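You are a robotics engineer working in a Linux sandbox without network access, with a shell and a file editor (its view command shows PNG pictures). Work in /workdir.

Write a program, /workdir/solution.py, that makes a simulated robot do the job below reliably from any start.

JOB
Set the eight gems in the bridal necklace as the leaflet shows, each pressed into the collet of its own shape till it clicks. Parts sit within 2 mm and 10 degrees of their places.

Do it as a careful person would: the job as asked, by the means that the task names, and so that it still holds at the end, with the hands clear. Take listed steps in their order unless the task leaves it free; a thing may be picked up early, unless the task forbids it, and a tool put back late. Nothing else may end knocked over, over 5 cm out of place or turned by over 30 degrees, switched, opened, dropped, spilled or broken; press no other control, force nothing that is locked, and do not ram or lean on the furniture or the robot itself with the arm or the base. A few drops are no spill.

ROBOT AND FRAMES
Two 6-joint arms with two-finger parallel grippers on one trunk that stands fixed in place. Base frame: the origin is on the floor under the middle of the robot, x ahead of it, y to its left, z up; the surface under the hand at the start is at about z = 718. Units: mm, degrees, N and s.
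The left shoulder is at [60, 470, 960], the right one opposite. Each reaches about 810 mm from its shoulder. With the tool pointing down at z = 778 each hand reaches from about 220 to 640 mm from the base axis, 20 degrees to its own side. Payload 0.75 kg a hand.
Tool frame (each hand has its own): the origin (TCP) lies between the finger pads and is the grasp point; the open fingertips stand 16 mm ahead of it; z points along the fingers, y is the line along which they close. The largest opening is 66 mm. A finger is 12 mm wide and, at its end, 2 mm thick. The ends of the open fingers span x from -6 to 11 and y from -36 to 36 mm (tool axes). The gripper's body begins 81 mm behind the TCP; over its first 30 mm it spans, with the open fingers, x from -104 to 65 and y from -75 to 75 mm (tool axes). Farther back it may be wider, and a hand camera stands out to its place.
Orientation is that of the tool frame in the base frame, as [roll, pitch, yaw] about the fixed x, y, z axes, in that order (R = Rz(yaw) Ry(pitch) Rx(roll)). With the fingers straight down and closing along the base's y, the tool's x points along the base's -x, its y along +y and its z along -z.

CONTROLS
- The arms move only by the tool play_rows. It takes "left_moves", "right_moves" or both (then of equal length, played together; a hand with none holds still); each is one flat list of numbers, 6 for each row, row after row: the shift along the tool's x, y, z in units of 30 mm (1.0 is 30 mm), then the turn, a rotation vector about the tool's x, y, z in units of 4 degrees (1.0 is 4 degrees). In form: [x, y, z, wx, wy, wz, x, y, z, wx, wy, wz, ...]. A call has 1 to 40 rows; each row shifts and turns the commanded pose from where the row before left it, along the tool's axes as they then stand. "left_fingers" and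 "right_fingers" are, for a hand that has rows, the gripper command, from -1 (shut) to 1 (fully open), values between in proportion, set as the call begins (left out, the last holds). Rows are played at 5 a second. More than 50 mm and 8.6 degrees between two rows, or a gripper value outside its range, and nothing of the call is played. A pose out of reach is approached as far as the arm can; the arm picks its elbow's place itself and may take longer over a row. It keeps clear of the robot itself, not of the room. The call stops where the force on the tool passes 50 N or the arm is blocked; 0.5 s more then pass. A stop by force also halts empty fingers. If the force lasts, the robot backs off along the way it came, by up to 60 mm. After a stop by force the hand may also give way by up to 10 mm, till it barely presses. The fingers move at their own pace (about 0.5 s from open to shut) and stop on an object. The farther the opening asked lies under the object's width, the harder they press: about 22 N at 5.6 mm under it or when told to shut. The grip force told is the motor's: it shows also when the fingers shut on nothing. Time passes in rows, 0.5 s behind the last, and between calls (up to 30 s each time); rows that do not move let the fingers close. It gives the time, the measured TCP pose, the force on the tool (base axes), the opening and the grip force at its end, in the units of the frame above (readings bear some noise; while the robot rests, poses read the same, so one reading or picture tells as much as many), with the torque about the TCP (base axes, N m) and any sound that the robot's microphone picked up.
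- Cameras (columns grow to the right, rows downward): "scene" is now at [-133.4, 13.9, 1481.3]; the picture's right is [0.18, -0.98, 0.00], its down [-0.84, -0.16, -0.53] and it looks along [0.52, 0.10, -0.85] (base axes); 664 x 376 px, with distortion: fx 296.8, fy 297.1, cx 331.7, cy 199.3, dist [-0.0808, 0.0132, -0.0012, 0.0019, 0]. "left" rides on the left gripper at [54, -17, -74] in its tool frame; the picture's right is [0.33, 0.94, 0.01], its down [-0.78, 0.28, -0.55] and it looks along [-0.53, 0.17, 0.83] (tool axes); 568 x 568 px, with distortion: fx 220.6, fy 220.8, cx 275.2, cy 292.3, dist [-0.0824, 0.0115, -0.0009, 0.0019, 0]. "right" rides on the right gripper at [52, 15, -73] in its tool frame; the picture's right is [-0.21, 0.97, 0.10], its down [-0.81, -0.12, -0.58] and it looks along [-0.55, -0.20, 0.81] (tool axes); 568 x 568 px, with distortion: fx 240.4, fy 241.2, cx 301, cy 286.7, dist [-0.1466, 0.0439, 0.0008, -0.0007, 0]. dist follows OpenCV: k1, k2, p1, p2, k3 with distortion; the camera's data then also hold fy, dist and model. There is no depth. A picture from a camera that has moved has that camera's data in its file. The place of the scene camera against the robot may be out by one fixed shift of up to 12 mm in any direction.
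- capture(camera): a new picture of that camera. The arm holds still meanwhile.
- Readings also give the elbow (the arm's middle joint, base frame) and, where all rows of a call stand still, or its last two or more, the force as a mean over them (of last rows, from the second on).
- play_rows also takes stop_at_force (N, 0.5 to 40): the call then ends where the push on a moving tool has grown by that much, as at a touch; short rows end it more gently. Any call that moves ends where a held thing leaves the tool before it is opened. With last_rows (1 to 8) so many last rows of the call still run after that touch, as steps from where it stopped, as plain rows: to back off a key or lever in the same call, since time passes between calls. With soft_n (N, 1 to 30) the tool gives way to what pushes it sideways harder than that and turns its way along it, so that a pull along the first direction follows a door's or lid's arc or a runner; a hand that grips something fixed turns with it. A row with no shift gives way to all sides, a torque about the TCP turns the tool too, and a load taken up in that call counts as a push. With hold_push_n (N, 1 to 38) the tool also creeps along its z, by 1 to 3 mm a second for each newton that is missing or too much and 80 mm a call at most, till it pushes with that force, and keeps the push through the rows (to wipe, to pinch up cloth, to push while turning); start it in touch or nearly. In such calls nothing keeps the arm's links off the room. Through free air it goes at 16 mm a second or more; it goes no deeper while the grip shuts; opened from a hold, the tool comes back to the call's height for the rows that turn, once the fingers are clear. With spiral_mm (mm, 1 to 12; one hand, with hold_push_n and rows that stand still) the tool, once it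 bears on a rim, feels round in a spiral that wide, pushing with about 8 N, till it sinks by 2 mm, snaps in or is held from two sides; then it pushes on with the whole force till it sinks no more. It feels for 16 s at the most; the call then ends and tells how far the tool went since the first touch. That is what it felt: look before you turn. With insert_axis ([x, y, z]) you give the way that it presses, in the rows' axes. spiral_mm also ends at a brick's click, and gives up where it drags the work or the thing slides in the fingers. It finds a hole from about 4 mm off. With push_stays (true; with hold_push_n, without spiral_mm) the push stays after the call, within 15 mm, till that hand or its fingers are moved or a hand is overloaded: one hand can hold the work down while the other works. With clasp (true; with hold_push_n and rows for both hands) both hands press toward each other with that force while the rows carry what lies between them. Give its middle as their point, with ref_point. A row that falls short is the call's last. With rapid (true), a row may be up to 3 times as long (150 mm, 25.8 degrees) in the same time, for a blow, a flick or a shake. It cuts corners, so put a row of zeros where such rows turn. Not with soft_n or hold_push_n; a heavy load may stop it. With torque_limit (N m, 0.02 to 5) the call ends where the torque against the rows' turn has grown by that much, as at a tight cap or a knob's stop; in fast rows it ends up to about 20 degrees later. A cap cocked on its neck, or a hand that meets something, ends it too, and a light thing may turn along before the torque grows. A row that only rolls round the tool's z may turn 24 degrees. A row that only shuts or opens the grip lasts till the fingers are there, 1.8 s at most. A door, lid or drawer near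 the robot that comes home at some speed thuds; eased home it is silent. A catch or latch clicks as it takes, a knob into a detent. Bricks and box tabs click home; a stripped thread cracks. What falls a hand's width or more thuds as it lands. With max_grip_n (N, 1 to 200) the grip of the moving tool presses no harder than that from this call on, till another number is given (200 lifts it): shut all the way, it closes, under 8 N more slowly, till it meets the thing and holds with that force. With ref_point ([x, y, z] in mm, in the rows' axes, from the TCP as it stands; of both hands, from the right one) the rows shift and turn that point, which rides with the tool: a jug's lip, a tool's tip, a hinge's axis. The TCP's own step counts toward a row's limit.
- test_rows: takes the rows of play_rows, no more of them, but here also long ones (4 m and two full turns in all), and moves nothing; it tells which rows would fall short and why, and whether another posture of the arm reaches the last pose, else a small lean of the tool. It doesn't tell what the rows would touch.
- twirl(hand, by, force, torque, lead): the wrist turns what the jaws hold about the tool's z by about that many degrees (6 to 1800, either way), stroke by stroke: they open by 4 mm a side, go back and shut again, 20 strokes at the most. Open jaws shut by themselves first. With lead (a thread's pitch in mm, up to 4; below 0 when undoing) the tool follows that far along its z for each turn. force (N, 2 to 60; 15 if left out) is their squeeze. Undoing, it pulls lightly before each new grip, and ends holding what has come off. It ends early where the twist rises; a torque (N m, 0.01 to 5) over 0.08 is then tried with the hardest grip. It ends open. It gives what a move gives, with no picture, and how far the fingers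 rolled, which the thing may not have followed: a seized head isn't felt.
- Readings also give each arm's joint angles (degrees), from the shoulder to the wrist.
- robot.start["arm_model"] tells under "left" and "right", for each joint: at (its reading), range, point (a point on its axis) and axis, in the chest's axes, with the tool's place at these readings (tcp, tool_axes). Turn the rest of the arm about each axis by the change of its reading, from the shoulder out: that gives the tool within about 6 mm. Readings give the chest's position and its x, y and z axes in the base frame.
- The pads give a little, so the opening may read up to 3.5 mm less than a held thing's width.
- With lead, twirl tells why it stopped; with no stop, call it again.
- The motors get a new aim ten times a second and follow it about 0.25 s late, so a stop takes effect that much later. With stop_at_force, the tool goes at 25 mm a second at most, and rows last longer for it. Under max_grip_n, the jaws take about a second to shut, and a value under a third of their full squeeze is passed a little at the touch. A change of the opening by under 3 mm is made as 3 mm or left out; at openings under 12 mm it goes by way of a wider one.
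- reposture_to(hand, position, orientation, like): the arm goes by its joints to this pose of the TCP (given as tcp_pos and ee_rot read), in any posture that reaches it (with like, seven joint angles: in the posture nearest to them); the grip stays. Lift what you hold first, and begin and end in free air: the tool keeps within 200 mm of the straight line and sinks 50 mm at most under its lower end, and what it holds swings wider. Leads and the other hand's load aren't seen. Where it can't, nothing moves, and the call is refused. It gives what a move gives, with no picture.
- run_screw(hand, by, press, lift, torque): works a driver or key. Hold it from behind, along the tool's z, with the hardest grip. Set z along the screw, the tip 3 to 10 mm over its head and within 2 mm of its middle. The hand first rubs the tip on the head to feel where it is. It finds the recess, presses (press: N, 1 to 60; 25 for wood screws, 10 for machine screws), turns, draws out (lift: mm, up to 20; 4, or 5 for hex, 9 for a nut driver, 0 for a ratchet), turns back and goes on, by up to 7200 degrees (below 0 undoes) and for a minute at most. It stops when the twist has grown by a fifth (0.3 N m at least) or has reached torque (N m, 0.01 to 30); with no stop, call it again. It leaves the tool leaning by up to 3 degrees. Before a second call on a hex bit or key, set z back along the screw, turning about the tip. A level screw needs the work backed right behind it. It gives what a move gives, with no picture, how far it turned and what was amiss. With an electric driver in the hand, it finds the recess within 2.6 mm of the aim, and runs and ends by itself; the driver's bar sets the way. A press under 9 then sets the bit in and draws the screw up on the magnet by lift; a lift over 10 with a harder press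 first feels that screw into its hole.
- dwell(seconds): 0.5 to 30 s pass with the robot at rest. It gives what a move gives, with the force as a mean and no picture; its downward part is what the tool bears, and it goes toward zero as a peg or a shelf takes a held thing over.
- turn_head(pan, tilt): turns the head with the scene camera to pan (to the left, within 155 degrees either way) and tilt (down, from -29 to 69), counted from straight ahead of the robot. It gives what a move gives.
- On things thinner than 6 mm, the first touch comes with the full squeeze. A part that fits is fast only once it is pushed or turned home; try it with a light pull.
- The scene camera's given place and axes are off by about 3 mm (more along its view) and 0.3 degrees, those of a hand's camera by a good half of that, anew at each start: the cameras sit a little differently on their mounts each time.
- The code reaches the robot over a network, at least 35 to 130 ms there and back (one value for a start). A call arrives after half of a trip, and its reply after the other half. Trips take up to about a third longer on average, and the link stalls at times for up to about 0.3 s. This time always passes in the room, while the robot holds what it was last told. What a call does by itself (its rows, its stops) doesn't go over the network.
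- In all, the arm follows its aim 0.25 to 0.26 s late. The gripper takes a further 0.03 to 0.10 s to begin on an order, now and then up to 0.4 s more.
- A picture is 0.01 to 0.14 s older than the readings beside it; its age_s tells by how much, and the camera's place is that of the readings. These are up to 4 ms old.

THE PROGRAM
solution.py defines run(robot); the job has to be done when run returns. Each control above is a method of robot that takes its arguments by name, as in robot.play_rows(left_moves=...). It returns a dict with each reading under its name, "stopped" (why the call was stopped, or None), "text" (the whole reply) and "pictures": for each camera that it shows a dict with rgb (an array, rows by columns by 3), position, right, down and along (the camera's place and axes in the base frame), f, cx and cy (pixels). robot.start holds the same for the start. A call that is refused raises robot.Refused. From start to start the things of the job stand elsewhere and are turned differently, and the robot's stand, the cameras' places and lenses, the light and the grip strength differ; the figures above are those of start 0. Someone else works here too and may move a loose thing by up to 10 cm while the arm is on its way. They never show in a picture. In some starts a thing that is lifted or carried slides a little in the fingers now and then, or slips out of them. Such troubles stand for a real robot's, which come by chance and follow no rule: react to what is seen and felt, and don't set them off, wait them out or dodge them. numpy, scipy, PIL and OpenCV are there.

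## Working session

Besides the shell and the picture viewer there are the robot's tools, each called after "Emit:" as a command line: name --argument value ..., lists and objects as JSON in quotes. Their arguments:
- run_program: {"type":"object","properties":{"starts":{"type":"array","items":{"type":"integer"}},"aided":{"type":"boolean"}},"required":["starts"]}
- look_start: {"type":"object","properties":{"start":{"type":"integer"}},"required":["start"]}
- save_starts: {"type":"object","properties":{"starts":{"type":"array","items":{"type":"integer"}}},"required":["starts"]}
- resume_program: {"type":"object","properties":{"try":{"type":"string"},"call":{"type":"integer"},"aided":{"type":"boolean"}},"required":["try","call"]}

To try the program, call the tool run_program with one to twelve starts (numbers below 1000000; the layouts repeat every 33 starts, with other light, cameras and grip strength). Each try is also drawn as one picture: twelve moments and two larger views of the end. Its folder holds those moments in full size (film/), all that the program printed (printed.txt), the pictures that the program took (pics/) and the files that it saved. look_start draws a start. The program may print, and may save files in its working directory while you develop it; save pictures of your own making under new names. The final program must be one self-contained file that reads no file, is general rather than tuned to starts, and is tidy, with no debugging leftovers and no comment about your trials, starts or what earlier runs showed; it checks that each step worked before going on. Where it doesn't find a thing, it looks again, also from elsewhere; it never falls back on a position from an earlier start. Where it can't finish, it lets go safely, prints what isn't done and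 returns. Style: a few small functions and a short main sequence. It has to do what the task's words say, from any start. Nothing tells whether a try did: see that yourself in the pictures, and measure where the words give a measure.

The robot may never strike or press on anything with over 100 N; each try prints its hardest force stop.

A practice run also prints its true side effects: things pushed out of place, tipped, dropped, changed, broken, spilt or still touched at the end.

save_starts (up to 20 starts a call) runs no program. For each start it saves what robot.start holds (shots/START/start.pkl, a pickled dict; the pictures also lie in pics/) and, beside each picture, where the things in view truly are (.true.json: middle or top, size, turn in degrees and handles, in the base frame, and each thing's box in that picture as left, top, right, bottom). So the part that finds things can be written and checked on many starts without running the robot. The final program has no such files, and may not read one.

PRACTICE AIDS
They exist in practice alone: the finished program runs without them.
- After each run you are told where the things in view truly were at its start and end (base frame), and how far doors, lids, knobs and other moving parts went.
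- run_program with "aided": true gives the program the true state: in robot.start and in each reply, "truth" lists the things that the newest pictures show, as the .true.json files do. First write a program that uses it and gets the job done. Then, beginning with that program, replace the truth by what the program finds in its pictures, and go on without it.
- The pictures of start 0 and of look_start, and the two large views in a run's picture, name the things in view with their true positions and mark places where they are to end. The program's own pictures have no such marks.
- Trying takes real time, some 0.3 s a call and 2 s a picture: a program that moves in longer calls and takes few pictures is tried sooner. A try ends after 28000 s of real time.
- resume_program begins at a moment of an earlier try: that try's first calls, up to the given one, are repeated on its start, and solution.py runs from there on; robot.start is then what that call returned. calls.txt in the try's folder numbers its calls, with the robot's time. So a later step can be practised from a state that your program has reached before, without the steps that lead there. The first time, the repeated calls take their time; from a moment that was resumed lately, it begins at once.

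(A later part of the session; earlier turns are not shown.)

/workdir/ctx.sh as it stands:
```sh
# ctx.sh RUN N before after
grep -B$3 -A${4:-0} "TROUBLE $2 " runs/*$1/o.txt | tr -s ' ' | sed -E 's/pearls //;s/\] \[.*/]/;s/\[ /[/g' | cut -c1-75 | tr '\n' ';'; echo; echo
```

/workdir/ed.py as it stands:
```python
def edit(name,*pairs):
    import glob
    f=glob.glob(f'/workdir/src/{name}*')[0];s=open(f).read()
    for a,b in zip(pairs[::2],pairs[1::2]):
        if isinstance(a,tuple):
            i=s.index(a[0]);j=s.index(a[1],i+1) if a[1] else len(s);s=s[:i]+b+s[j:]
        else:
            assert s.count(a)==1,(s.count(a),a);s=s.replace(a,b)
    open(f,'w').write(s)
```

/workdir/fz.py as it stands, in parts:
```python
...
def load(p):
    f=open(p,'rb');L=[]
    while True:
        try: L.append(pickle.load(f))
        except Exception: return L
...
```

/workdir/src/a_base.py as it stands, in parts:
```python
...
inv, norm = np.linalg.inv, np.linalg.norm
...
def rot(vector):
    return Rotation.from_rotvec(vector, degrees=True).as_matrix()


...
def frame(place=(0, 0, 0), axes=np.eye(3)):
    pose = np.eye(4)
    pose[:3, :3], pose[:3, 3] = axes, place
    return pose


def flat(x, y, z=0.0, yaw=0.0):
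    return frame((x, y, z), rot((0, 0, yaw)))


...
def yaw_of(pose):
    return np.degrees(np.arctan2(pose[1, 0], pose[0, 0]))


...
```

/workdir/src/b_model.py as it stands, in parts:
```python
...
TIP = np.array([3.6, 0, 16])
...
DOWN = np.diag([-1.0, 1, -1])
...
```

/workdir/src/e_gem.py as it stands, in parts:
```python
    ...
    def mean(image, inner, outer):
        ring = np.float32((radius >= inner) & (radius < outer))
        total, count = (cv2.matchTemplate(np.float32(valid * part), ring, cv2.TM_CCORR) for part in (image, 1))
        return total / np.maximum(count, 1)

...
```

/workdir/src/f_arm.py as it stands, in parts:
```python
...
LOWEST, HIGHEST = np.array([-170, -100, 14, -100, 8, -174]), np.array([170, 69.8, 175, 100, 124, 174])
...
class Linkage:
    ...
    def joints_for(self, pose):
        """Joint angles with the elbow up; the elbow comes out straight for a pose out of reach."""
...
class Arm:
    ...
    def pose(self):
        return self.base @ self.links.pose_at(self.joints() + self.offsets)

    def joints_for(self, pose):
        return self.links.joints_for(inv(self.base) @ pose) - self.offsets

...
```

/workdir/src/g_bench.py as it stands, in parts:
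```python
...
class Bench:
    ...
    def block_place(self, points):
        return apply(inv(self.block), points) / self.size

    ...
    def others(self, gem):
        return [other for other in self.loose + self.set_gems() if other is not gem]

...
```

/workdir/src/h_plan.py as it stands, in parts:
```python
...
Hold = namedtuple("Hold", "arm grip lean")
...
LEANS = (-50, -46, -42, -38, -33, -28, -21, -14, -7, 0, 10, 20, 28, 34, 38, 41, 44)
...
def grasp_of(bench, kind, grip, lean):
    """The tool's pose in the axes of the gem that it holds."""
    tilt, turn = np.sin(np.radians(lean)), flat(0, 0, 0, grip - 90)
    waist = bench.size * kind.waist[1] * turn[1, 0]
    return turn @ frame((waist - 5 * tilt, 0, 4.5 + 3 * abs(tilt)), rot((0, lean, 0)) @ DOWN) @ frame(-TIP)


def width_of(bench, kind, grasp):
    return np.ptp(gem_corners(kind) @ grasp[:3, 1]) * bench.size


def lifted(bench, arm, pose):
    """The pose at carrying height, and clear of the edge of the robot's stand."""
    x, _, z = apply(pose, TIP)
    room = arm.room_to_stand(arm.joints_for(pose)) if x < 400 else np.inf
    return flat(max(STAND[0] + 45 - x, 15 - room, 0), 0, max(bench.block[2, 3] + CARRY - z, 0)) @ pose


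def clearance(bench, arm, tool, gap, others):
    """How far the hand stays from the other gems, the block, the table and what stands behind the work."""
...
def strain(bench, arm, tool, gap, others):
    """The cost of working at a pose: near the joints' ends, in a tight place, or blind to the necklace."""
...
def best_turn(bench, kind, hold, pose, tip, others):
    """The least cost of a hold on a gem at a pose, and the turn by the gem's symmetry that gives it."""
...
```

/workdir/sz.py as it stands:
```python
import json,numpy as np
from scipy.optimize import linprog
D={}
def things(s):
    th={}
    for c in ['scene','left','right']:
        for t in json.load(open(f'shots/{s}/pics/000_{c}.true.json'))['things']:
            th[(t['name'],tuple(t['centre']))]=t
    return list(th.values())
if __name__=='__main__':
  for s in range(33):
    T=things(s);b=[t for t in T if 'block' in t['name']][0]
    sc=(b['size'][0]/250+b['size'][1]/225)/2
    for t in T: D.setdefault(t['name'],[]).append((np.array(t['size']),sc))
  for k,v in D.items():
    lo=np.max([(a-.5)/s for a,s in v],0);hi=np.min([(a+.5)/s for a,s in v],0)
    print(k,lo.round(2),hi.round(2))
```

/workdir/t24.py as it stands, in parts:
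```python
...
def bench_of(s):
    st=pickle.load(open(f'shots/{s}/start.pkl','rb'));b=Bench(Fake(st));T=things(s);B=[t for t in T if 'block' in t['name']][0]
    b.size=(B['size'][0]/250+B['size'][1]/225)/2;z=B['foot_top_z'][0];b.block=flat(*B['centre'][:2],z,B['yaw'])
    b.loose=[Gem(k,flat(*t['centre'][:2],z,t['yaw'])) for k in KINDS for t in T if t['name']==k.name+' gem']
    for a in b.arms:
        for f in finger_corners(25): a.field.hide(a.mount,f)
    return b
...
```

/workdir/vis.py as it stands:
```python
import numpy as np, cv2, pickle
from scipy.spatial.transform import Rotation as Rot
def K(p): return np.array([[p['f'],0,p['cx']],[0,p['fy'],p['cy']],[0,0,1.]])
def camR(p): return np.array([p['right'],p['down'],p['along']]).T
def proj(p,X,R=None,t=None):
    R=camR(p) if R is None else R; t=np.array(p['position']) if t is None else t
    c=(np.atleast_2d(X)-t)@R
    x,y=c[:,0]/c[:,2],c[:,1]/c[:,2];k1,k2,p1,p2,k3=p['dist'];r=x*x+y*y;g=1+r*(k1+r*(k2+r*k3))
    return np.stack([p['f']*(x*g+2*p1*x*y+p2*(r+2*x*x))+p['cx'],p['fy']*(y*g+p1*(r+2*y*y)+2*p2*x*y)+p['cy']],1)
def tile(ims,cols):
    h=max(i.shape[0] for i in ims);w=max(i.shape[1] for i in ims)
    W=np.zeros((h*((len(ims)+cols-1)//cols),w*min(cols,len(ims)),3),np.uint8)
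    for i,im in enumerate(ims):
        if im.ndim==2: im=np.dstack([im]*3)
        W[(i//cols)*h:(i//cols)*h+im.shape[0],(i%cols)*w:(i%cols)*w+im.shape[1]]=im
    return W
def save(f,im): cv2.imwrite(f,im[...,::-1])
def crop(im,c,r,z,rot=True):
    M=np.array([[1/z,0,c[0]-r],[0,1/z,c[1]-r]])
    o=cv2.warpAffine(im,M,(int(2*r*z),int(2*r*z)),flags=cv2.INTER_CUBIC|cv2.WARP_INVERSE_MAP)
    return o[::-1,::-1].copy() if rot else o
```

```bash
cd /workdir && for r in 7 142 100 113; do echo == $r; grep -E "DROP|EXAM|TROUBLE|SET|MAP|plan" runs/023_start$r/o.txt | tr -s ' ' | cut -c1-170 | sed 's/np.float64//g' | awk '{printf "%s; ", $0}' | cut -c1-3800; echo; done
```

```text
== 7
 MAP 44 [('sq', 0, 509, 155), ('ro', 0, 568, -276), ('sm', 0, 405, -389), ('ro', 0, 395, -320), ('sq', 0, 436, 216), ('sm', 0, 479, 212), ('ov', 0, 369, 203), ('dr', 0, 6;  plan oval 5.4 left 90 38 0 (0, -31.1, 27.6, 180); DROP 61 oval []; TROUBLE 61 dropped; EXAM 67 oval 0 0.3 [0.24 0.25]; TROUBLE 67 the oval gem is not what lies there;  MAP 84 [('ro', 0, 568, -276), ('sm', 0, 406, -389), ('sm', 0, 479, 213), ('sq', 0, 436, 216), ('ro', 0, 395, -320), ('sq', 0, 518, 163), ('dr', 0, 637, -398)];  MAP 84 [('ro', 0, 568, -276), ('sm', 0, 406, -389), ('sm', 0, 479, 213), ('sq', 0, 436, 216), ('ro', 0, 395, -320), ('sq', 0, 518, 163), ('dr', 0, 637, -398)];  MAP 102 [('ro', 0, 568, -276), ('sm', 0, 479, 212), ('sq', 0, 435, 216), ('sm', 0, 405, -389), ('sq', 0, 518, 163), ('ro', 0, 395, -320), ('dr', 0, 636, -396), ('ov', 0,; EXAM 109 oval 0 0.5 [0.56 0.84]; TROUBLE 109 the oval gem is not what lies there;  MAP 126 [('sq', 0, 518, 163), ('ro', 0, 568, -276), ('sm', 0, 405, -389), ('sm', 0, 479, 212), ('ro', 0, 395, -320), ('sq', 0, 436, 216), ('ov', 0, 439, 154), ('dr', 0, ; EXAM 133 oval 0 0.97 [0.97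 0.69];  plan oval 6.0 left 90 10 0 (-60, -80, 26, 180);  plan oval 1.9 right 0 10 180 (0, -31.1, 27.6, 0); SET oval 207 423.3;  plan drop 0.9 right 0 10 0 (0, -75.85, 27.6, 0); DROP 225 drop [(0, 20.0)]; TROUBLE 225 dropped; EXAM 232 drop 0 0.95 [0.97 0.62];  plan drop 0.8 right 0 0 0 (0, -75.85, 27.6, 0); SET drop 260 514.1;  plan round 0.9 right 15 -7 150 (39, -21.35, 27.6, 240); SET round 300 582.5;  plan round 2.1 right 15 20 270 (-39, -21.35, 27.6, 60); DROP 318 round [(0, 20.0)]; TROUBLE 318 dropped; EXAM 325 round 0 0.94 [0.94];  plan round 2.2 right 15 20 120 (-39, -21.35, 27.6, 60); SET round 360 684.9;  plan square 3.5 left 0 -21 90 (-66.3, 1.95, 27.6, 90); SET square 396 747.1;  plan square 6.6 left 0 10 0 (-60, -80, 26, 270); DROP 417 square []; TROUBLE 417 dropped; EXAM 423 square 0 0.37 [0.38 0.35]; TROUBLE 423 the square gem is not what lies there;  MAP 440 [('sm', 0, 474, 212), ('sm', 0, 407, -389), ('sq', 0, 347, 175)]; EXAM 447 square 0 0.92 [0.38 0.92];  plan square 6.6 left 0 10 0 (-60, -80, 26, 270);  plan square 2.7 right 0 20 90 (66.3, 1.95, 27.6, 90); SET square 520 987.8;  plan small round 3.6 left 15 -21 60 (-80.55, 31.75, 27.6, 90); SET small round 561 1058.2;  plan small round 1.5 right 15 -7 270 (80.55, 31.75, 27.6, 180); DROP 578 small round [(90, -10.0)]; TROUBLE 578 dropped; EXAM 585 small round 90 0.76 [0.14 0.18];  plan small round 9.0 right 15 44 0 (-60, -80, 26, 270); EXAM 619 small round 0 0.96 [0.16 0.95];  plan small round 2.1 right 15 -14 330 (80.55, 31.75, 27.6, 180); TROUBLE 681 the small round gem does not go into its collet; EXAM 688 small round 0 0.95 [0.18 0.93];  plan small round 1.7 right 15 -7 150 (80.55, 31.75, 27.6, 180); SET small round 748 1422.0; 

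== 142
 MAP 40 [('sm', 0, 658, -213), ('sm', 0, 523, -249), ('dr', 0, 540, 176), ('ov', 0, 480, 169), ('sq', 0, 661, -100), ('sq', 0, 339, 89), ('ro', 0, 436, -333), ('ro', 0, 3;  plan oval 3.5 left 90 34 180 (0, -31.1, 27.6, 180); DROP 60 oval [(180, -4.0)]; TROUBLE 60 dropped; EXAM 68 oval 0 0.36 [0.37 0.42]; TROUBLE 68 the oval gem is not what lies there;  MAP 85 [('sm', 0, 658, -213), ('sm', 0, 523, -249), ('dr', 0, 540, 176), ('sq', 0, 661, -100), ('ro', 0, 436, -333), ('sq', 0, 339, 89), ('ro', 0, 380, -197)];  MAP 85 [('sm', 0, 658, -213), ('sm', 0, 523, -249), ('dr', 0, 540, 176), ('sq', 0, 661, -100), ('ro', 0, 436, -333), ('sq', 0, 339, 89), ('ro', 0, 380, -197)];  MAP 103 [('dr', 0, 540, 176), ('sm', 0, 523, -248), ('sm', 0, 657, -212), ('ro', 0, 435, -332), ('sq', 0, 661, -97), ('sq', 0, 339, 89), ('ro', 0, 380, -197)];  MAP 103 [('dr', 0, 540, 176), ('sm', 0, 523, -248), ('sm', 0, 657, -212), ('ro', 0, 435, -332), ('sq', 0, 661, -97), ('sq', 0, 339, 89), ('ro', 0, 380, -197)];  MAP 121 [('dr', 0, 540, 176), ('sm', 0, 523, -248), ('sm', 0, 657, -212), ('sq', 0, 662, -98), ('sq', 0, 338, 89), ('ro', 0, 435, -332), ('ro', 0, 380, -197)];  MAP 121 [('dr', 0, 540, 176), ('sm', 0, 523, -248), ('sm', 0, 657, -212), ('sq', 0, 662, -98), ('sq', 0, 338, 89), ('ro', 0, 435, -332), ('ro', 0, 380, -197), ('ov', 180; EXAM 128 oval 180 0.77 [];  plan oval 6.5 left 0 44 180 (-60, -80, 26, 180); TROUBLE 130 the oval gem is not where it was;  MAP 147 [('sm', 0, 657, -213), ('sm', 0, 523, -249), ('dr', 0, 540, 176), ('sq', 0, 661, -100), ('ro', 0, 436, -333), ('sq', 0, 339, 89), ('ro', 0, 380, -197)];  MAP 147 [('sm', 0, 657, -213), ('sm', 0, 523, -249), ('dr', 0, 540, 176), ('sq', 0, 661, -100), ('ro', 0, 436, -333), ('sq', 0, 339, 89), ('ro', 0, 380, -197)];  MAP 165 [('sm',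 0, 523, -248), ('dr', 0, 540, 176), ('sm', 0, 657, -211), ('ro', 0, 435, -332), ('sq', 0, 661, -97), ('sq', 0, 339, 89), ('ro', 0, 380, -197)];  MAP 165 [('sm', 0, 523, -248), ('dr', 0, 540, 176), ('sm', 0, 657, -211), ('ro', 0, 435, -332), ('sq', 0, 661, -97), ('sq', 0, 339, 89), ('ro', 0, 380, -197)];  MAP 183 [('dr', 0, 540, 176), ('sm', 0, 523, -248), ('sm', 0, 657, -211), ('sq', 0, 661, -98), ('sq', 0, 339, 89), ('ro', 0, 435, -332), ('ro', 0, 380, -197)];  MAP 183 [('dr', 0, 540, 176), ('sm', 0, 523, -248), ('sm', 0, 657, -211), ('sq', 0, 661, -98), ('sq', 0, 339, 89), ('ro', 0, 435, -332), ('ro', 0, 380, -197)]; 

== 100
 MAP 42 [('sm', 0, 607, -56), ('sm', 0, 462, 348), ('dr', 0, 435, 288), ('sq', 0, 423, -59), ('ov', 0, 423, -195), ('sq', 0, 445, 438), ('ro', 0, 325, 114), ('ro', 0, 521;  plan oval 6.1 right 90 20 180 (60, -80, 26, 300);  plan oval 1.1 left 90 10 0 (0, -31.1, 27.6, 0); SET oval 93 170.5;  plan drop 2.4 left 0 -7 0 (0, -75.85, 27.6, 0); SET drop 123 212.4;  plan round 0.6 left 15 0 240 (-39, -21.35, 27.6, 90);  plan round 0.6 left 15 0 60 (-39, -21.35, 27.6, 90); TROUBLE 131 the round gem is not where it was;  MAP 148 [('sm', 0, 606, -56), ('sm', 0, 462, 349), ('sq', 0, 423, -59), ('sq', 0, 445, 438), ('ro', 0, 520, -163)];  MAP 148 [('sm', 0, 606, -56), ('sm', 0, 462, 349), ('sq', 0, 423, -59), ('sq', 0, 445, 438), ('ro', 0, 520, -163)];  MAP 166 [('sm', 0, 462, 348), ('sm', 0, 606, -56), ('sq', 0, 423, -59), ('sq', 0, 445, 438), ('ro', 0, 520, -163), ('ro', 0, 324, 115)]; EXAM 173 round 0 0.9 [0.9];  plan round 5.7 right 15 20 30 (92, -62, 26, 0);  plan round 0.9 left 15 10 330 (-39, -21.35, 27.6, 330); SET round 225 416.8;  plan round 0.8 left 15 0 240 (39, -21.35, 27.6, 150); SET round 261 474.9;  plan square 3.3 left 0 28 180 (-66.3, 1.95,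 27.6, 270); DROP 275 square []; TROUBLE 275 dropped; EXAM 282 square 90 0.11 [0.02 0. ]; TROUBLE 282 the square gem is not what lies there;  MAP 299 [('sm', 0, 606, -56), ('sm', 0, 462, 349), ('sq', 0, 445, 438)];  MAP 299 [('sm', 0, 606, -56), ('sm', 0, 462, 349), ('sq', 0, 445, 438)];  MAP 317 [('sm', 0, 462, 348), ('sm', 0, 606, -56), ('sq', 0, 445, 438)];  MAP 317 [('sm', 0, 462, 348), ('sm', 0, 606, -56), ('sq', 0, 445, 438)];  MAP 335 [('sm', 0, 462, 348), ('sm', 0, 606, -56), ('sq', 0, 445, 438)];  MAP 335 [('sm', 0, 462, 348), ('sm', 0, 606, -56), ('sq', 0, 445, 438)]; EXAM 342 square 0 0.92 [0.62 0.92];  plan square 1.0 left 0 -7 270 (-66.3, 1.95, 27.6, 0); SET square 375 694.3;  MAP 392 [('sm', 0, 606, -56), ('sm', 0, 462, 349)];  MAP 392 [('sm', 0, 606, -56), ('sm', 0, 462, 349)];  MAP 410 [('sm', 0, 462, 348), ('sm', 0, 606, -56)];  MAP 410 [('sm', 0, 462, 348), ('sm', 0, 606, -56)];  MAP 428 [('sm', 0, 462, 348), ('sm', 0, 606, -56), ('sq', 0, 493, 94)];  plan square 5.7 left 0 -7 90 (-92, -62, 26, 30);  plan square 2.6 left 0 -14 90 (66.3, 1.95, 27.6, 180);  plan square 3.1 left 0 10 0 (66.3, 1.95, 27.6, 270); TROUBLE 441 the square gem was not between the fingers;  MAP 458 [('sm', 0, 606, -56), ('sm', 0, 462, 349)];  MAP 458 [('sm', 0, 606, -56), ('sm', 0, 462, 349), ('sq', 180, 495, 117)]; EXAM 465 square 180 0.81 [];  plan square 10.6 left 0 38 180 (-92, -62, 26, 30); DROP 477 square [(0, 21.0)]; TROUBLE 477 dropped; EXAM 484 square 90 0.06 [0. 0.]; TROUBLE 484 the square gem is not what lies there;  MAP 501 [('sm', 0, 606, -56), ('sm', 0, 462, 349)];  MAP 501 [('sm', 0, 606, -56), ('sm', 0, 462, 349)];  MAP 519 [('sm', 0, 462, 348), ('sm', 0, 606, -56)];  MAP 519 [('sm', 0, 462, 348), ('sm', 0, 606, -56)];  MAP 537 [('sm', 0, 462, 348), ('sm', 0, 606,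 -56)];  MAP 537 [('sm', 0, 462, 348), ('sm', 0, 606, -56)]; 

== 113
 MAP 40 [('sm', 0, 566, -232), ('sq', 0, 411, -215), ('dr', 0, 591, 42), ('sm', 0, 470, 191), ('sq', 0, 372, 189), ('ro', 0, 604, -53), ('ov', 0, 444, 293), ('ro', 0, 603;  plan oval 3.3 left 90 28 0 (0, -31.1, 27.6, 180); DROP 56 oval [(180, 27.0)]; TROUBLE 56 dropped; EXAM 62 oval 180 0.55 [];  plan oval 10.8 left 0 38 180 (-60, -80, 26, 180); EXAM 90 oval 90 0.64 [0.13 0.15];  plan oval 17.8 right 180 10 0 (60, -80, 26, 270); EXAM 115 oval 90 0.41 [0.05 0.16];  plan oval 14.3 left 0 38 0 (-60, -80, 26, 180); EXAM 141 oval 0 0.89 [0.91 0.72];  plan oval 2.4 right 0 10 0 (0, -31.1, 27.6, 0); SET oval 171 363.9;  plan drop 22.2 left 180 -38 0 (-60, -80, 26, 0); TROUBLE 177 a pose is out of the left arm's reach; EXAM 181 drop 0 0.91 [0.92 0.63];  plan drop 26.4 left 180 -38 0 (-60, -80, 26, 0); TROUBLE 186 a pose is out of the left arm's reach; EXAM 190 drop 0 0.93 [0.93 0.56];  plan drop 28.3 left 180 -38 0 (-60, -80, 26, 0); TROUBLE 196 a pose is out of the left arm's reach; EXAM 200 drop 0 0.92 [0.94 0.69];  plan drop 30.1 left 180 -38 0 (-60, -80, 26, 0); TROUBLE 205 a pose is out of the left arm's reach; EXAM 209 drop 0 0.93 [0.93 0.65];  plan drop 32.1 left 180 -38 0 (-60, -80, 26, 0); TROUBLE 214 a pose is out of the left arm's reach; EXAM 218 drop 0 0.96 [0.95 0.74];  plan drop 34.2 left 180 -38 0 (-60, -80, 26, 0); TROUBLE 224 a pose is out of the left arm's reach; EXAM 228 drop 0 0.94 [0.92 0.78];  plan drop 36.0 left 180 -38 0 (-60, -80, 26, 0); TROUBLE 234 a pose is out of the left arm's reach; EXAM 238 drop 0 0.93 [0.93 0.55];  plan drop 38.1 left 180 -38 0 (-60, -80, 26, 0); TROUBLE 243 a pose is out of the left arm's reach; EXAM 247 drop 0 0.9 [0.92 0.64];  plan drop 40.1 left 180 -38 0 (-60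, -80, 26, 0); TROUBLE 252 a pose is out of the left arm's reach; EXAM 256 drop 0 0.94 [0.94 0.52];  plan drop 42.0 left 180 -38 0 (-60, -80, 26, 0); TROUBLE 261 a pose is out of the left arm's reach; EXAM 265 drop 0 0.92 [0.92 0.67];  plan drop 44.0 left 180 -38 0 (-60, -80, 26, 0); TROUBLE 270 a pose is out of the left arm's reach; EXAM 274 drop 0 0.93 [0.94 0.65];  plan drop 46.1 left 180 -38 0 (-60, -80, 26, 0); TROUBLE 280 a pose is out of the left arm's reach; EXAM 284 drop 0 0.94 [0.94 0.59];  plan drop 47.4 left 180 -38 0 (-60, -80, 26, 0); TROUBLE 290 a pose is out of the left arm's reach; EXAM 294 drop 0 0.96 [0.95 0.62];  plan drop 49.4 left 180 -38 0 (-60, -80, 26, 0); TROUBLE 300 a pose is out of the left arm's reach; EXAM 304 drop 0 0.93 [0.93 0.69];  plan drop 51.3 left 180 -38 0 (-60, -80, 26, 0); TROUBLE 310 a pose is out of the left arm's reach; 
```

```bash
cd /workdir && ls -d runs/*113* runs/*146*; for r in runs/*start113 runs/*start146; do echo $r; grep -E "plan drop|SET drop" $r/o.txt | head -4; done; ./ctx.sh 023_start113 177 12 0; ./ctx.sh 023_start113 186 8 0; cat t24.py; cat lib.py | head -60
```

```text
runs/014_start113
runs/020_start146
runs/023_start113
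runs/014_start113
runs/023_start113
  plan drop 22.2 left 180 -38 0 (-60, -80, 26, 0)
  plan drop 26.4 left 180 -38 0 (-60, -80, 26, 0)
  plan drop 28.3 left 180 -38 0 (-60, -80, 26, 0)
  plan drop 30.1 left 180 -38 0 (-60, -80, 26, 0)
runs/020_start146
  plan drop 12.9 left 0 34 0 (0, -75.85, 27.6, 0)
  plan drop 18.3 left 0 38 0 (0, -75.85, 27.6, 0)
  plan drop 21.3 left 0 38 0 (0, -75.85, 27.6, 0)
  plan drop 22.0 left 0 38 0 (0, -75.85, 27.6, 0)
 settle [-0.32 -0.49 -0.77]; top 0.6; push 7 [-5.1 -6.2 15.2]; push 14 [-2.2 -2.3 22.5]; push 21 [-5.6 -9.8 27.5];SET oval 171 363.9; plan drop 22.2 left 180 -38 0 (-60, -80, 26, 0); look 174 left 0.26 ag 0.00 False [0. 0. 0.]; found 174 0.75 0.93 [3.93 -6.25 -3.38] -3.5; look 176 left 0.11 ag 0.00 False [0. 0. 0.]; found 176 0.77 0.60 [0.16 -0.27 -2.73] -0.4; settle [0.38 -0.71 1.18];TROUBLE 177 a pose is out of the left arm's reach;

 look 181 left 0.00 ag 0.00 False [0. 0. 0.];EXAM 181 drop 0 0.91 [0.92 0.63]; plan drop 26.4 left 180 -38 0 (-60, -80, 26, 0); look 183 left 0.28 ag 0.78 True [-2.7 -0.9 -0.2]; found 183 0.91 0.92 [0.57 -1.04 -0.09] -2.0; look 185 left 0.13 ag 0.00 False [0. 0. 0.]; found 185 0.75 0.87 [1.83 -3.32 -2.92] -0.2; settle [1.34 -0.09 0.16];TROUBLE 186 a pose is out of the left arm's reach;

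from lib import *
from sz import things
class Fake:
    def __init__(s,st): s.start=st
def bench_of(s):
    st=pickle.load(open(f'shots/{s}/start.pkl','rb'));b=Bench(Fake(st));T=things(s);B=[t for t in T if 'block' in t['name']][0]
    b.size=(B['size'][0]/250+B['size'][1]/225)/2;z=B['foot_top_z'][0];b.block=flat(*B['centre'][:2],z,B['yaw'])
    b.loose=[Gem(k,flat(*t['centre'][:2],z,t['yaw'])) for k in KINDS for t in T if t['name']==k.name+' gem']
    for a in b.arms:
        for f in finger_corners(25): a.field.hide(a.mount,f)
    return b
if __name__=='__main__':
  for s in map(int,sys.argv[1:]):
    b=bench_of(s);out=[];t=time.time()
    for k in KINDS:
        for i in range(8):
            G=[g for g in b.loose if g.kind is k]
            if not G: break
            g=G[0];c,h,turn,goal=plan(b,g)
            out.append(f"{k.name[:2]}{h.arm.side[0].upper()}{h.lean or ''}"+(f":{c:.0f}" if c>4.5 else '')+('' if goal.purpose=="set" else '>'))
            if c==np.inf: b.loose.remove(g)
            elif goal.purpose=="set": b.filled.append(goal.place[:2]);b.loose.remove(g)
            else: g.pose=b.on_block(*goal.place)
    print(s,f'{time.time()-t:.0f}s',' '.join(out).replace('> ','>'))
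import glob,pickle,json,time,os,sys
for _f in sorted(glob.glob('/workdir/src/*.py')): exec(compile(open(_f).read(),_f,'exec'))
from vis import tile,save,crop
np.set_printoptions(suppress=True,linewidth=200,precision=2)
def tcp(r,h): return frame(r[h+'_tcp_pos'],Rotation.from_euler('xyz',r[h+'_ee_rot'],degrees=True).as_matrix())
def mkview(pic,r,h):
    v=View(pic);v.tool=inv(v.read)@tcp(r,h)
    for f in finger_corners(r[h+'_finger_gap']): v.hide(v.tool,f,5)
    return v
def draw_gem(v,kind,P,r=42,z=4.5,rgb=None):
    c=v.pixels(P,np.array([[0,0,6.]]))[0];im=crop(np.clip(v.rgb if rgb is None else rgb,0,255).astype(np.uint8),c,r,z,False)
    for p in (outline_of(v,P,gem_corners(kind),36)[1]-c+r)*z: cv2.circle(im,tuple((p*16).round().astype(int)),14,(0,0,255),-1,cv2.LINE_AA,4)
    return im[::-1,::-1].copy()
def label(im,t,y=14): cv2.putText(im,t,(3,y),0,.45,(255,255,0),1,cv2.LINE_AA);return im
def readlog(run):
    f=open(glob.glob(f'/workdir/runs/{run:03d}_*/log.pkl')[0],'rb');L=[]
    while True:
        try: L.append(pickle.load(f))
        except EOFError: return L
def readdir(d):
    f=open(f'/workdir/runs/{d}/log.pkl','rb');L=[]
    while True:
        try: L.append(pickle.load(f))
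        except Exception: return L
class Replay:
    """plays a log back to the program"""
    class Refused(Exception): pass
    def __init__(s,d):
        s.L=readdir(d);s.start=s.last=s.L[0][2];s.n=0
    def __getattr__(s,name):
        def call(**kw):
            s.n+=1;n,k,r=s.L[s.n];assert n==name,(s.n,n,name);s.last=r;return r
        return call
def survey_views(d):
    """bench and localised views of a logged survey"""
    def skip(bench,arm,*a):
        r=arm.robot
        while r.L[r.n+1][0]!='capture': r.n+=1
        arm.reply=r.L[r.n][2]
    g=find_block.__globals__;old=g['overlook'];g['overlook']=skip
    R=Replay(d);b=Bench(R);find_block(b);g['overlook']=old;V=[];R.n=0
    while True:
        nx=[k['camera'] for n,k,r in R.L[R.n+1:] if n=='capture']
        if not nx or len(V)==12: break
        arm=b.arms[nx[0]=='right'];skip(b,arm);V.append(b.look(arm))
    T=list({(t['name'],tuple(t['centre'])):t for n,k,r in R.L[:R.n+1] for t in r.get('truth',[]) if 'gem' in t['name']}.values())
    return b,V,T
def joint_log(d,side):
    """n, commanded joints, read joints, joint torques (Nm), force"""
    L=readdir(d);K=Linkage(L[0][2],side);P=K.pose_at(K.first);out=[]
    for i,(n,k,r) in enumerate(L):
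        if n!='play_rows' or side+'_moves' not in k: continue
        for row in np.reshape(k[side+'_moves'],(-1,6)): P=P@frame(row[:3]*30,rot(row[3:]*4))
        q=K.joints_for(tcp(r,side));T=K.pose_at(q)
        J=np.array([np.r_[np.degrees(K.pose_at(q+s)[:3,3]-T[:3,3])/1000,rotvec(K.pose_at(q+s)@inv(T))]/.01 for s in .01*np.eye(6)])
        out.append((i,K.joints_for(P),q,-J@np.r_[r[side+'_force'],r[side+'_wrist_torque']],np.array(r[side+'_force'])))
        if r['stopped']: break
    return out
def view_at(L,i):
    h=L[i][1]['camera'];last=[r for _,_,r in L[:i] if 'left_force' in r][-1];v=mkview(L[i][2]['pictures'][h],last,h);v.last=last;v.h=h;v.n=i;return v
```

```bash
cd /workdir && export OMP_NUM_THREADS=1; grep -E "plan|TROUBLE|SET" runs/020_start146/o.txt | sed -n 3,16p | cut -c1-110; grep -E "^block|^size|mount" runs/020_start146/o.txt runs/023_start113/o.txt | cut -c1-130; (python t24.py $(seq 0 16) > o1.txt & python t24.py $(seq 17 32) > o2.txt; wait); cat o1.txt o2.txt
```

```text
  plan drop 12.9 left 0 34 0 (0, -75.85, 27.6, 0)
TROUBLE 88 the fingers did not come down beside the gem
  plan drop 18.3 left 0 38 0 (0, -75.85, 27.6, 0)
TROUBLE 95 the fingers did not come down beside the gem
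  plan drop 21.3 left 0 38 0 (0, -75.85, 27.6, 0)
TROUBLE 101 the fingers did not come down beside the gem
  plan drop 22.0 left 0 38 0 (0, -75.85, 27.6, 0)
TROUBLE 108 the fingers did not come down beside the gem
  plan drop 22.1 left 0 38 0 (0, -75.85, 27.6, 0)
TROUBLE 115 the fingers did not come down beside the gem
  plan drop 22.9 left 180 -38 0 (0, -75.85, 27.6, 0)
TROUBLE 120 a pose is out of the left arm's reach
  plan drop 28.1 left 180 -46 0 (0, -75.85, 27.6, 0)
TROUBLE 128 the drop gem is not where it was
runs/020_start146/o.txt:block [446.78 -37.54 716.36 -85.7 ] 1.0329234257424624 4 [ 0.84  1.04 -2.71 -1.84 -0.31 -2.28  0.96  1.13 
runs/020_start146/o.txt:mount left [ 1.61 -2.17 -1.89] 0.41 [0.99 1.   1.  ]
runs/020_start146/o.txt:mount right [ 2.31 -0.66 -2.03] 0.43 [1.08 1.   0.95]
runs/020_start146/o.txt:size left 1.033 1.031 [-0.2 -0.8 12.2]
runs/020_start146/o.txt:size right 1.033 1.048 [-7.2 -6.8  9.7]
runs/023_start113/o.txt:block [447.69 -36.85 712.76 -85.01] 1.0391430142518954 4 [ 0.57  0.35 -5.32 -1.17  0.01 -5.25  1.3   1.21 
runs/023_start113/o.txt:mount left [ 3.03 -1.63 -2.85] 0.5 [0.97 1.   0.9 ]
runs/023_start113/o.txt:mount right [ 0.57 -0.82 -0.45] 0.41 [1.05 1.   0.98]
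runs/023_start113/o.txt:size left 1.039 1.04 [-5.9 10.7  8.9]
runs/023_start113/o.txt:size right 1.039 1.03 [-6.9 -6.7 12.7]
0 8s ovL drR10 roL roL10 sqR-7 sqL28 smR20 smR:5>smL10
1 11s ovR20:6>ovL10 drL-7 roL roR20:6>roL10 sqL28 sqL10 smL
2 16s ovR drL>drR roR10 roR sqL-21 sqL>sqR smR10 smL10
3 12s ovL38:12>ovR drL-21:10>drR10 roR roR sqR-7 sqL-21 smR-7 smL20
4 11s ovL10 drL10 roL roL-42:22 sqR20 sqL-14 smR28
5 11s ovL20 drL-14:5>drR roR roL-7 sqR20 sqR-7 smR10 smL10
6 9s ovR28 roR20 roR34:5 sqR20 sqL smL smL20:8>smR20
7 11s ovL34:5 drR10 roR roR20 sqL-21 sqL-7:6>sqR10 smR-7 smL-21
8 18s ovR28 drL-28:13>drR28 roR28 roR34:7 sqR20:5 sqL41:13 smL38:7
9 16s ovL28 drL>drR roL-14 roL>roR sqR-7 sqR-7 smR10 smL10
10 15s ovL28 drL10:5>drR10 roR-7 roR20 sqL20 sqL-50:inf>smR28 smR10:6>smL20
11 10s ovL28:7>ovR10 drR roL34 roR10 sqR sqR10 smR28 smR
12 9s ovL10 drR roL-21 roR sqR-14 sqR-28:9 smL-7 smR
13 13s ovL28 drL10 roR10 roR28 sqR sqL28:5 smR20 smR:12>smL34:8
14 11s ovL20 drL-42:28 roR20 roR34:9 sqR sqL10 smR10 smL10
15 13s ovL-14 drR-7>drL roL28 roL sqR28 sqL10 smL smL-21
16 8s ovL34:5 drR sqL28 sqR-28:5 smR smL28
17 15s ovL-7 drR10 roL-7 roL34:6 sqR-14 sqL38:12 smR20 smR-7:6>smL10
18 18s ovR28 drL10 roR28 roR28:7>roL10 sqR20:6 smL10 smL:11>smR28:7
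19 16s ovR10 drL-28:9>drR roL34 roR-14 sqL10:5>sqR sqR smR10 smR-14
20 10s ovR drL-7 roL-7 roL20 sqR-7 smR smR20
21 4s ovL drL roR-14 sqR-7 sqL smR28
22 18s ovL28 drL:5>drR roL20 roR10 sqR-7 sqR-7 smR-21 smL28
23 10s ovL drL roL roR20 sqR-21:5 sqR>sqL-7 smL20 smL-7
24 12s ovR-7 drR roR20 roL10:5>roR sqL28 sqL-14:5>sqR smR10 smR-14
25 10s ovR10 drL roR-7 roL sqR-7 sqR:5>sqL-14 smL smL10:6>smR20
26 18s ovR-21:6 drL20:6 roL28 roL28:6 sqR-7 sqL-28:7 smR10 smR:13>smL38:10
27 10s ovR-7 drL20 roL20 roR sqL10 sqR smR smL20
28 9s ovL drL roL10 roR10 sqR-7 sqL10 smR-7 smR-7:5>smL-7
29 11s ovL drL roL10 roR28 sqR28 sqR-7:5>sqL-7 smL10 smR38:7
30 13s ovR10 drL:8 roL10 roR sqR sqL-7 smR-7 smL10:5
31 19s ovL28 drR20:10>drR roL20 roR10 sqL-21 sqL:5>sqR10 smR smR28:6
32 19s ovR-7 drL-14:11>drR20:7 roR roR sqR-7 sqL20:6>sqR-7 smL10 smL20:8>smR20
```

```bash
cd /workdir && export OMP_NUM_THREADS=1; cat > t46.py <<'E'
from t24 import *
def explain(b,g,top=8):
    rows=[]
    for arm in b.arms:
      for grip in g.kind.grips:
        for lean in LEANS:
          for turn in range(0,360,g.kind.repeat):
            gr=grasp_of(b,g.kind,grip,lean);tool=g.pose@flat(0,0,0,turn)@gr;gap=width_of(b,g.kind,gr)+9
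            q=arm.joints_for(tool);q2=arm.joints_for(lifted(b,arm,tool))
            sp=min((np.minimum(j-LOWEST,HIGHEST-j)/(20,12,36,60,30,25)).min() for j in (q,q2))
            cl=clearance(b,arm,tool,gap,b.others(g))
            rows.append((min(sp*10,cl+3),arm.side,grip,lean,turn,q.round(),round(sp,2),round(cl,1),round(strain(b,arm,tool,gap,b.others(g)),1)))
    for r in sorted(rows,key=lambda r:-r[0])[:top]: print(*r[1:])
if __name__=='__main__':
  for s in map(int,sys.argv[1:]):
    b=bench_of(s)
    for g in b.loose:
        c=min(best_turn(b,g.kind,Hold(*h),g.pose,np.eye(4),b.others(g))[0] for h in itertools.product(b.arms,g.kind.grips,LEANS))
        if c>7:
            print('==',s,g.kind.name,g.pose[:2,3].round(),round(yaw_of(g.pose)),'block',b.block[:3,3].round(),round(yaw_of(b.block)),'rel',b.block_place(g.pose[:3,3]).round(),round(c,1));explain(b,g,5)
E
python t46.py 4 10 14 8
```

```text
== 4 round [631.  46.] 107 block [451.  64. 723.] -81 rel [ 46. 176.   0.] 13.3
left 0 -42 300 [ 35.  68.  46.  13.  24. -18.] 0.13 -0.6 12.2
left 15 -42 300 [ 39.  68.  46. -17.  25.  23.] 0.11 -0.6 12.3
left 15 -50 270 [ 31.  69.  49.  55.  25. -70.] 0.08 2.7 8.2
left 0 38 120 [ 35.  69.  43.  10.  30. 165.] 0.04 1.0 inf
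left 15 38 120 [  39.   70.   42.  -13.   31. -161.] 0.02 1.0 inf
== 10 square [661. -94.] -178 block [496. -46. 721.] -78 rel [ 76. 142.   0.] inf
right 45 -38 270 [ 29.  72.  37.  19.  36. -30.] -0.16 -3.3 inf
right 45 -42 270 [ 28.  69.  45.  27.  28. -38.] 0.05 -4.9 inf
right 0 -46 270 [ 39.  74.  38. -45.  38.  66.] -0.31 -5.8 inf
right 45 -46 270 [ 28.  68.  50.  38.  22. -49.] 0.18 -6.2 inf
right 45 34 90 [ 29.  74.  32.  15.  42. 154.] -0.32 -6.9 inf
== 14 drop [596.  38.] -160 block [451. -39. 712.] -85 rel [-61. 144.   0.] 19.3
left 180 -42 0 [ 31.  69.  47.  43.  37. -68.] 0.07 -2.6 15.6
left 180 -38 0 [ 32.  70.  42.  35.  42. -59.] -0.06 -1.1 inf
left 180 -46 0 [ 31.  68.  51.  53.  35. -77.] 0.14 -4.2 inf
left 180 -50 0 [ 30.  68.  54.  64.  33. -88.] 0.17 -6.1 inf
left 180 -33 0 [ 33.  74.  33.  26.  49. -50.] -0.34 0.5 inf
```

```bash
cd /workdir && export OMP_NUM_THREADS=1; cat > t47.py <<'E'
from t24 import *
im=np.full((520,1100,3),255,np.uint8)
R=[];B=[]
for s in range(33):
    b=bench_of(s);B.append((*b.block[:3,3],yaw_of(b.block),b.size))
    for g in b.loose:
        p=b.block_place(g.pose[:3,3])*b.size;R.append(p)
        cv2.circle(im,(int(270+p[0]*.6),int(260-p[1]*.6)),3,(200,0,0),-1)
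        x,y=g.pose[:2,3];cv2.circle(im,(int(820-y*.5),int(480-x*.6)),3,(200,0,0),-1)
    x,y=b.block[:2,3];cv2.circle(im,(int(820-y*.5),int(480-x*.6)),3,(0,0,200),-1)
    for t in things(s):
        if t['name'] in('leaflet','scrap tray'):
            p=b.block_place(np.array(t['centre']))*b.size;cv2.circle(im,(int(270+p[0]*.6),int(260-p[1]*.6)),3,(0,160,0) if t['name']=='leaflet' else (0,0,0),-1)
cv2.rectangle(im,(270-75,260-67),(270+75,260+67),(0,0,200),1)
from PIL import Image;Image.fromarray(im).save('pics/m1.png');B=np.array(B);print(B.min(0),B.max(0),B.mean(0),B.std(0))
pickle.dump((np.array(R),B),open('laydist.pkl','wb'))
E
python t47.py; python - <<'E'
import pickle
s=pickle.load(open('/workdir/shots/0/start.pkl','rb'));print(s['arm_model']['left']['range'])
E
```

```text
[ 364.   -153.    710.   -122.      0.92] [576.   130.   729.   -39.     1.07] [441.12 -18.21 718.91 -87.09   1.  ] [47.15 69.01  5.22 15.45  0.04]
[[-175.0, 175.0], [-104.0, 70.0], [0.0, 0.0], [2.0, 178.0], [-175.0, 175.0], [-105.0, 126.0], [-175.0, 175.0]]
```

View /workdir/pics/m1.png

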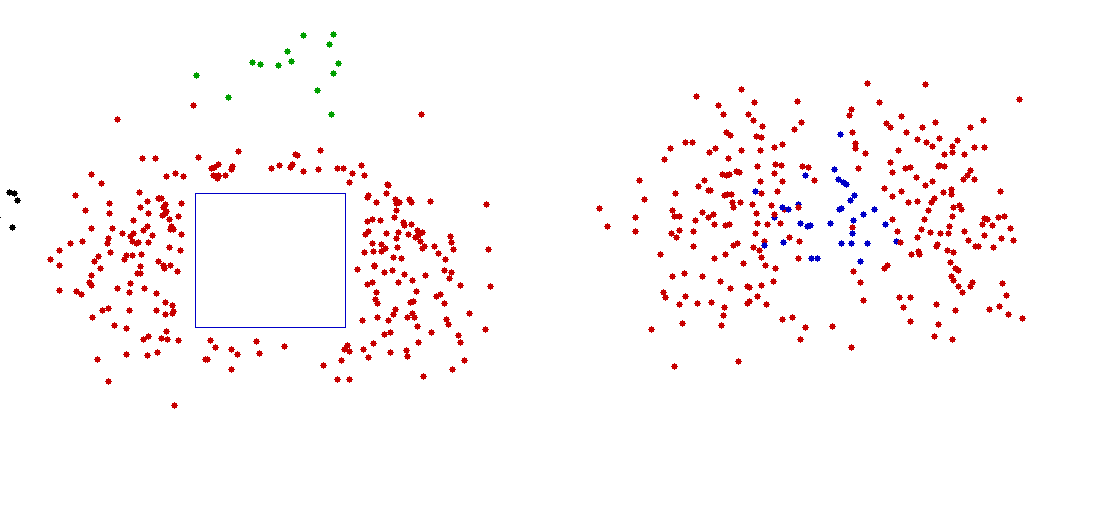

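```bash
cd /workdir && export OMP_NUM_THREADS=1; cat > t48.py <<'E'
from t24 import *
for s,xy in ((4,(631,46)),(10,(661,-94)),(14,(596,38))):
    b=bench_of(s);g=min(b.loose,key=lambda g:norm(g.pose[:2,3]-xy));print('==',s)
    for mode in 'top','roll':
      rows=[]
      for arm in b.arms:
        for lean in LEANS:
          if mode=='top': opts=[(y,0,g.pose@flat(0,0,12*b.size+5.3*abs(np.sin(np.radians(lean))),y)@frame(axes=rot((0,lean,0))@DOWN)@frame(-TIP),0) for y in range(0,360,10)]
          else: opts=[((gr,t),r,g.pose@flat(0,0,0,t)@grasp_of(b,g.kind,gr,lean)@frame(TIP)@frame(axes=rot(r*np.array([np.cos(np.radians(lean)),0,np.sin(np.radians(lean))])))@frame(-TIP),29) for gr in g.kind.grips for t in range(0,360,g.kind.repeat) for r in(-10,10)]
          for y,r,tool,gap in opts:
            q=arm.joints_for(tool)
            if q[1]>70: continue
            st=strain(b,arm,tool,gap,b.others(g))
            if st<99: rows.append((st,arm.side,lean,y,r,q.round(),round(clearance(b,arm,tool,gap,b.others(g)),1)))
      for r in sorted(rows,key=lambda r:r[0])[:4]: print(mode,round(r[0],1),*r[1:])
E
python t48.py
```

```text
== 4
roll 7.9 left -42 (15, 270) -10 [ 34.  68.  47.  22.  24. -44.] 2.2
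roll 8.1 left -46 (15, 270) -10 [ 34.  67.  51.  35.  19. -58.] 2.5
roll 12.3 left -50 (15, 270) -10 [ 33.  66.  55.  55.  16. -78.] 0.2
roll 13.7 left 38 (15, 90) 10 [ 34.  69.  44.  14.  29. 143.] -1.4
== 10
top 26.8 right -46 200 0 [ 35.  65.  54. -30.  18.  38.] -2.1
top 26.8 right -46 220 0 [ 29.  65.  54.  30.  18. -38.] -2.1
top 27.6 right -46 210 0 [32. 64. 56. -0. 14.  0.] -2.1
== 14
top 11.7 left 34 310 0 [  41.   65.   51.  -12.   31. -161.] 3.3
top 13.8 left 38 280 0 [ 34.  65.  52.  31.  32. 132.] -0.5
top 14.6 left 34 290 0 [ 36.  65.  51.  14.  32. 156.] 3.3
top 14.8 left 38 320 0 [  43.   64.   53.  -29.   30. -135.] -0.5
```

```bash
cd /workdir && export OMP_NUM_THREADS=1; python - <<'E'
from ed import edit
edit('g_','return pose[2, 3] > self.block[2, 3] + 15','return pose[2, 3] > self.block[2, 3] + 20')
E
python t48.py | grep -v roll
```

```text
== 4
top 5.0 left -38 220 0 [37. 68. 42. -5. 32.  8.] 5.9
top 5.2 left -38 210 0 [ 35.  68.  42.   9.  32. -14.] 5.9
top 5.5 left 38 50 0 [  40.   68.   43.  -19.   33. -151.] 4.6
top 5.6 left -50 190 0 [ 29.  69.  48.  55.  31. -74.] 5.4
== 10
top 4.2 right -38 210 0 [32. 67. 44. -0. 30.  0.] 6.5
top 4.8 right -38 220 0 [ 30.  68.  43.  14.  33. -22.] 6.5
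top 4.8 right -38 200 0 [ 34.  68.  42. -14.  33.  22.] 6.5
top 4.9 right -42 220 0 [ 30.  66.  49.  20.  25. -28.] 4.0
== 14
top 2.3 left 38 280 0 [ 34.  65.  52.  31.  32. 132.] 6.4
top 2.4 left -42 100 0 [ 34.  64.  55.  39.  28. -56.] 7.3
top 2.5 left -38 110 0 [ 36.  64.  54.  19.  27. -28.] 5.8
top 2.6 left -38 140 0 [ 43.  65.  51. -28.  31.  43.] 5.8
```

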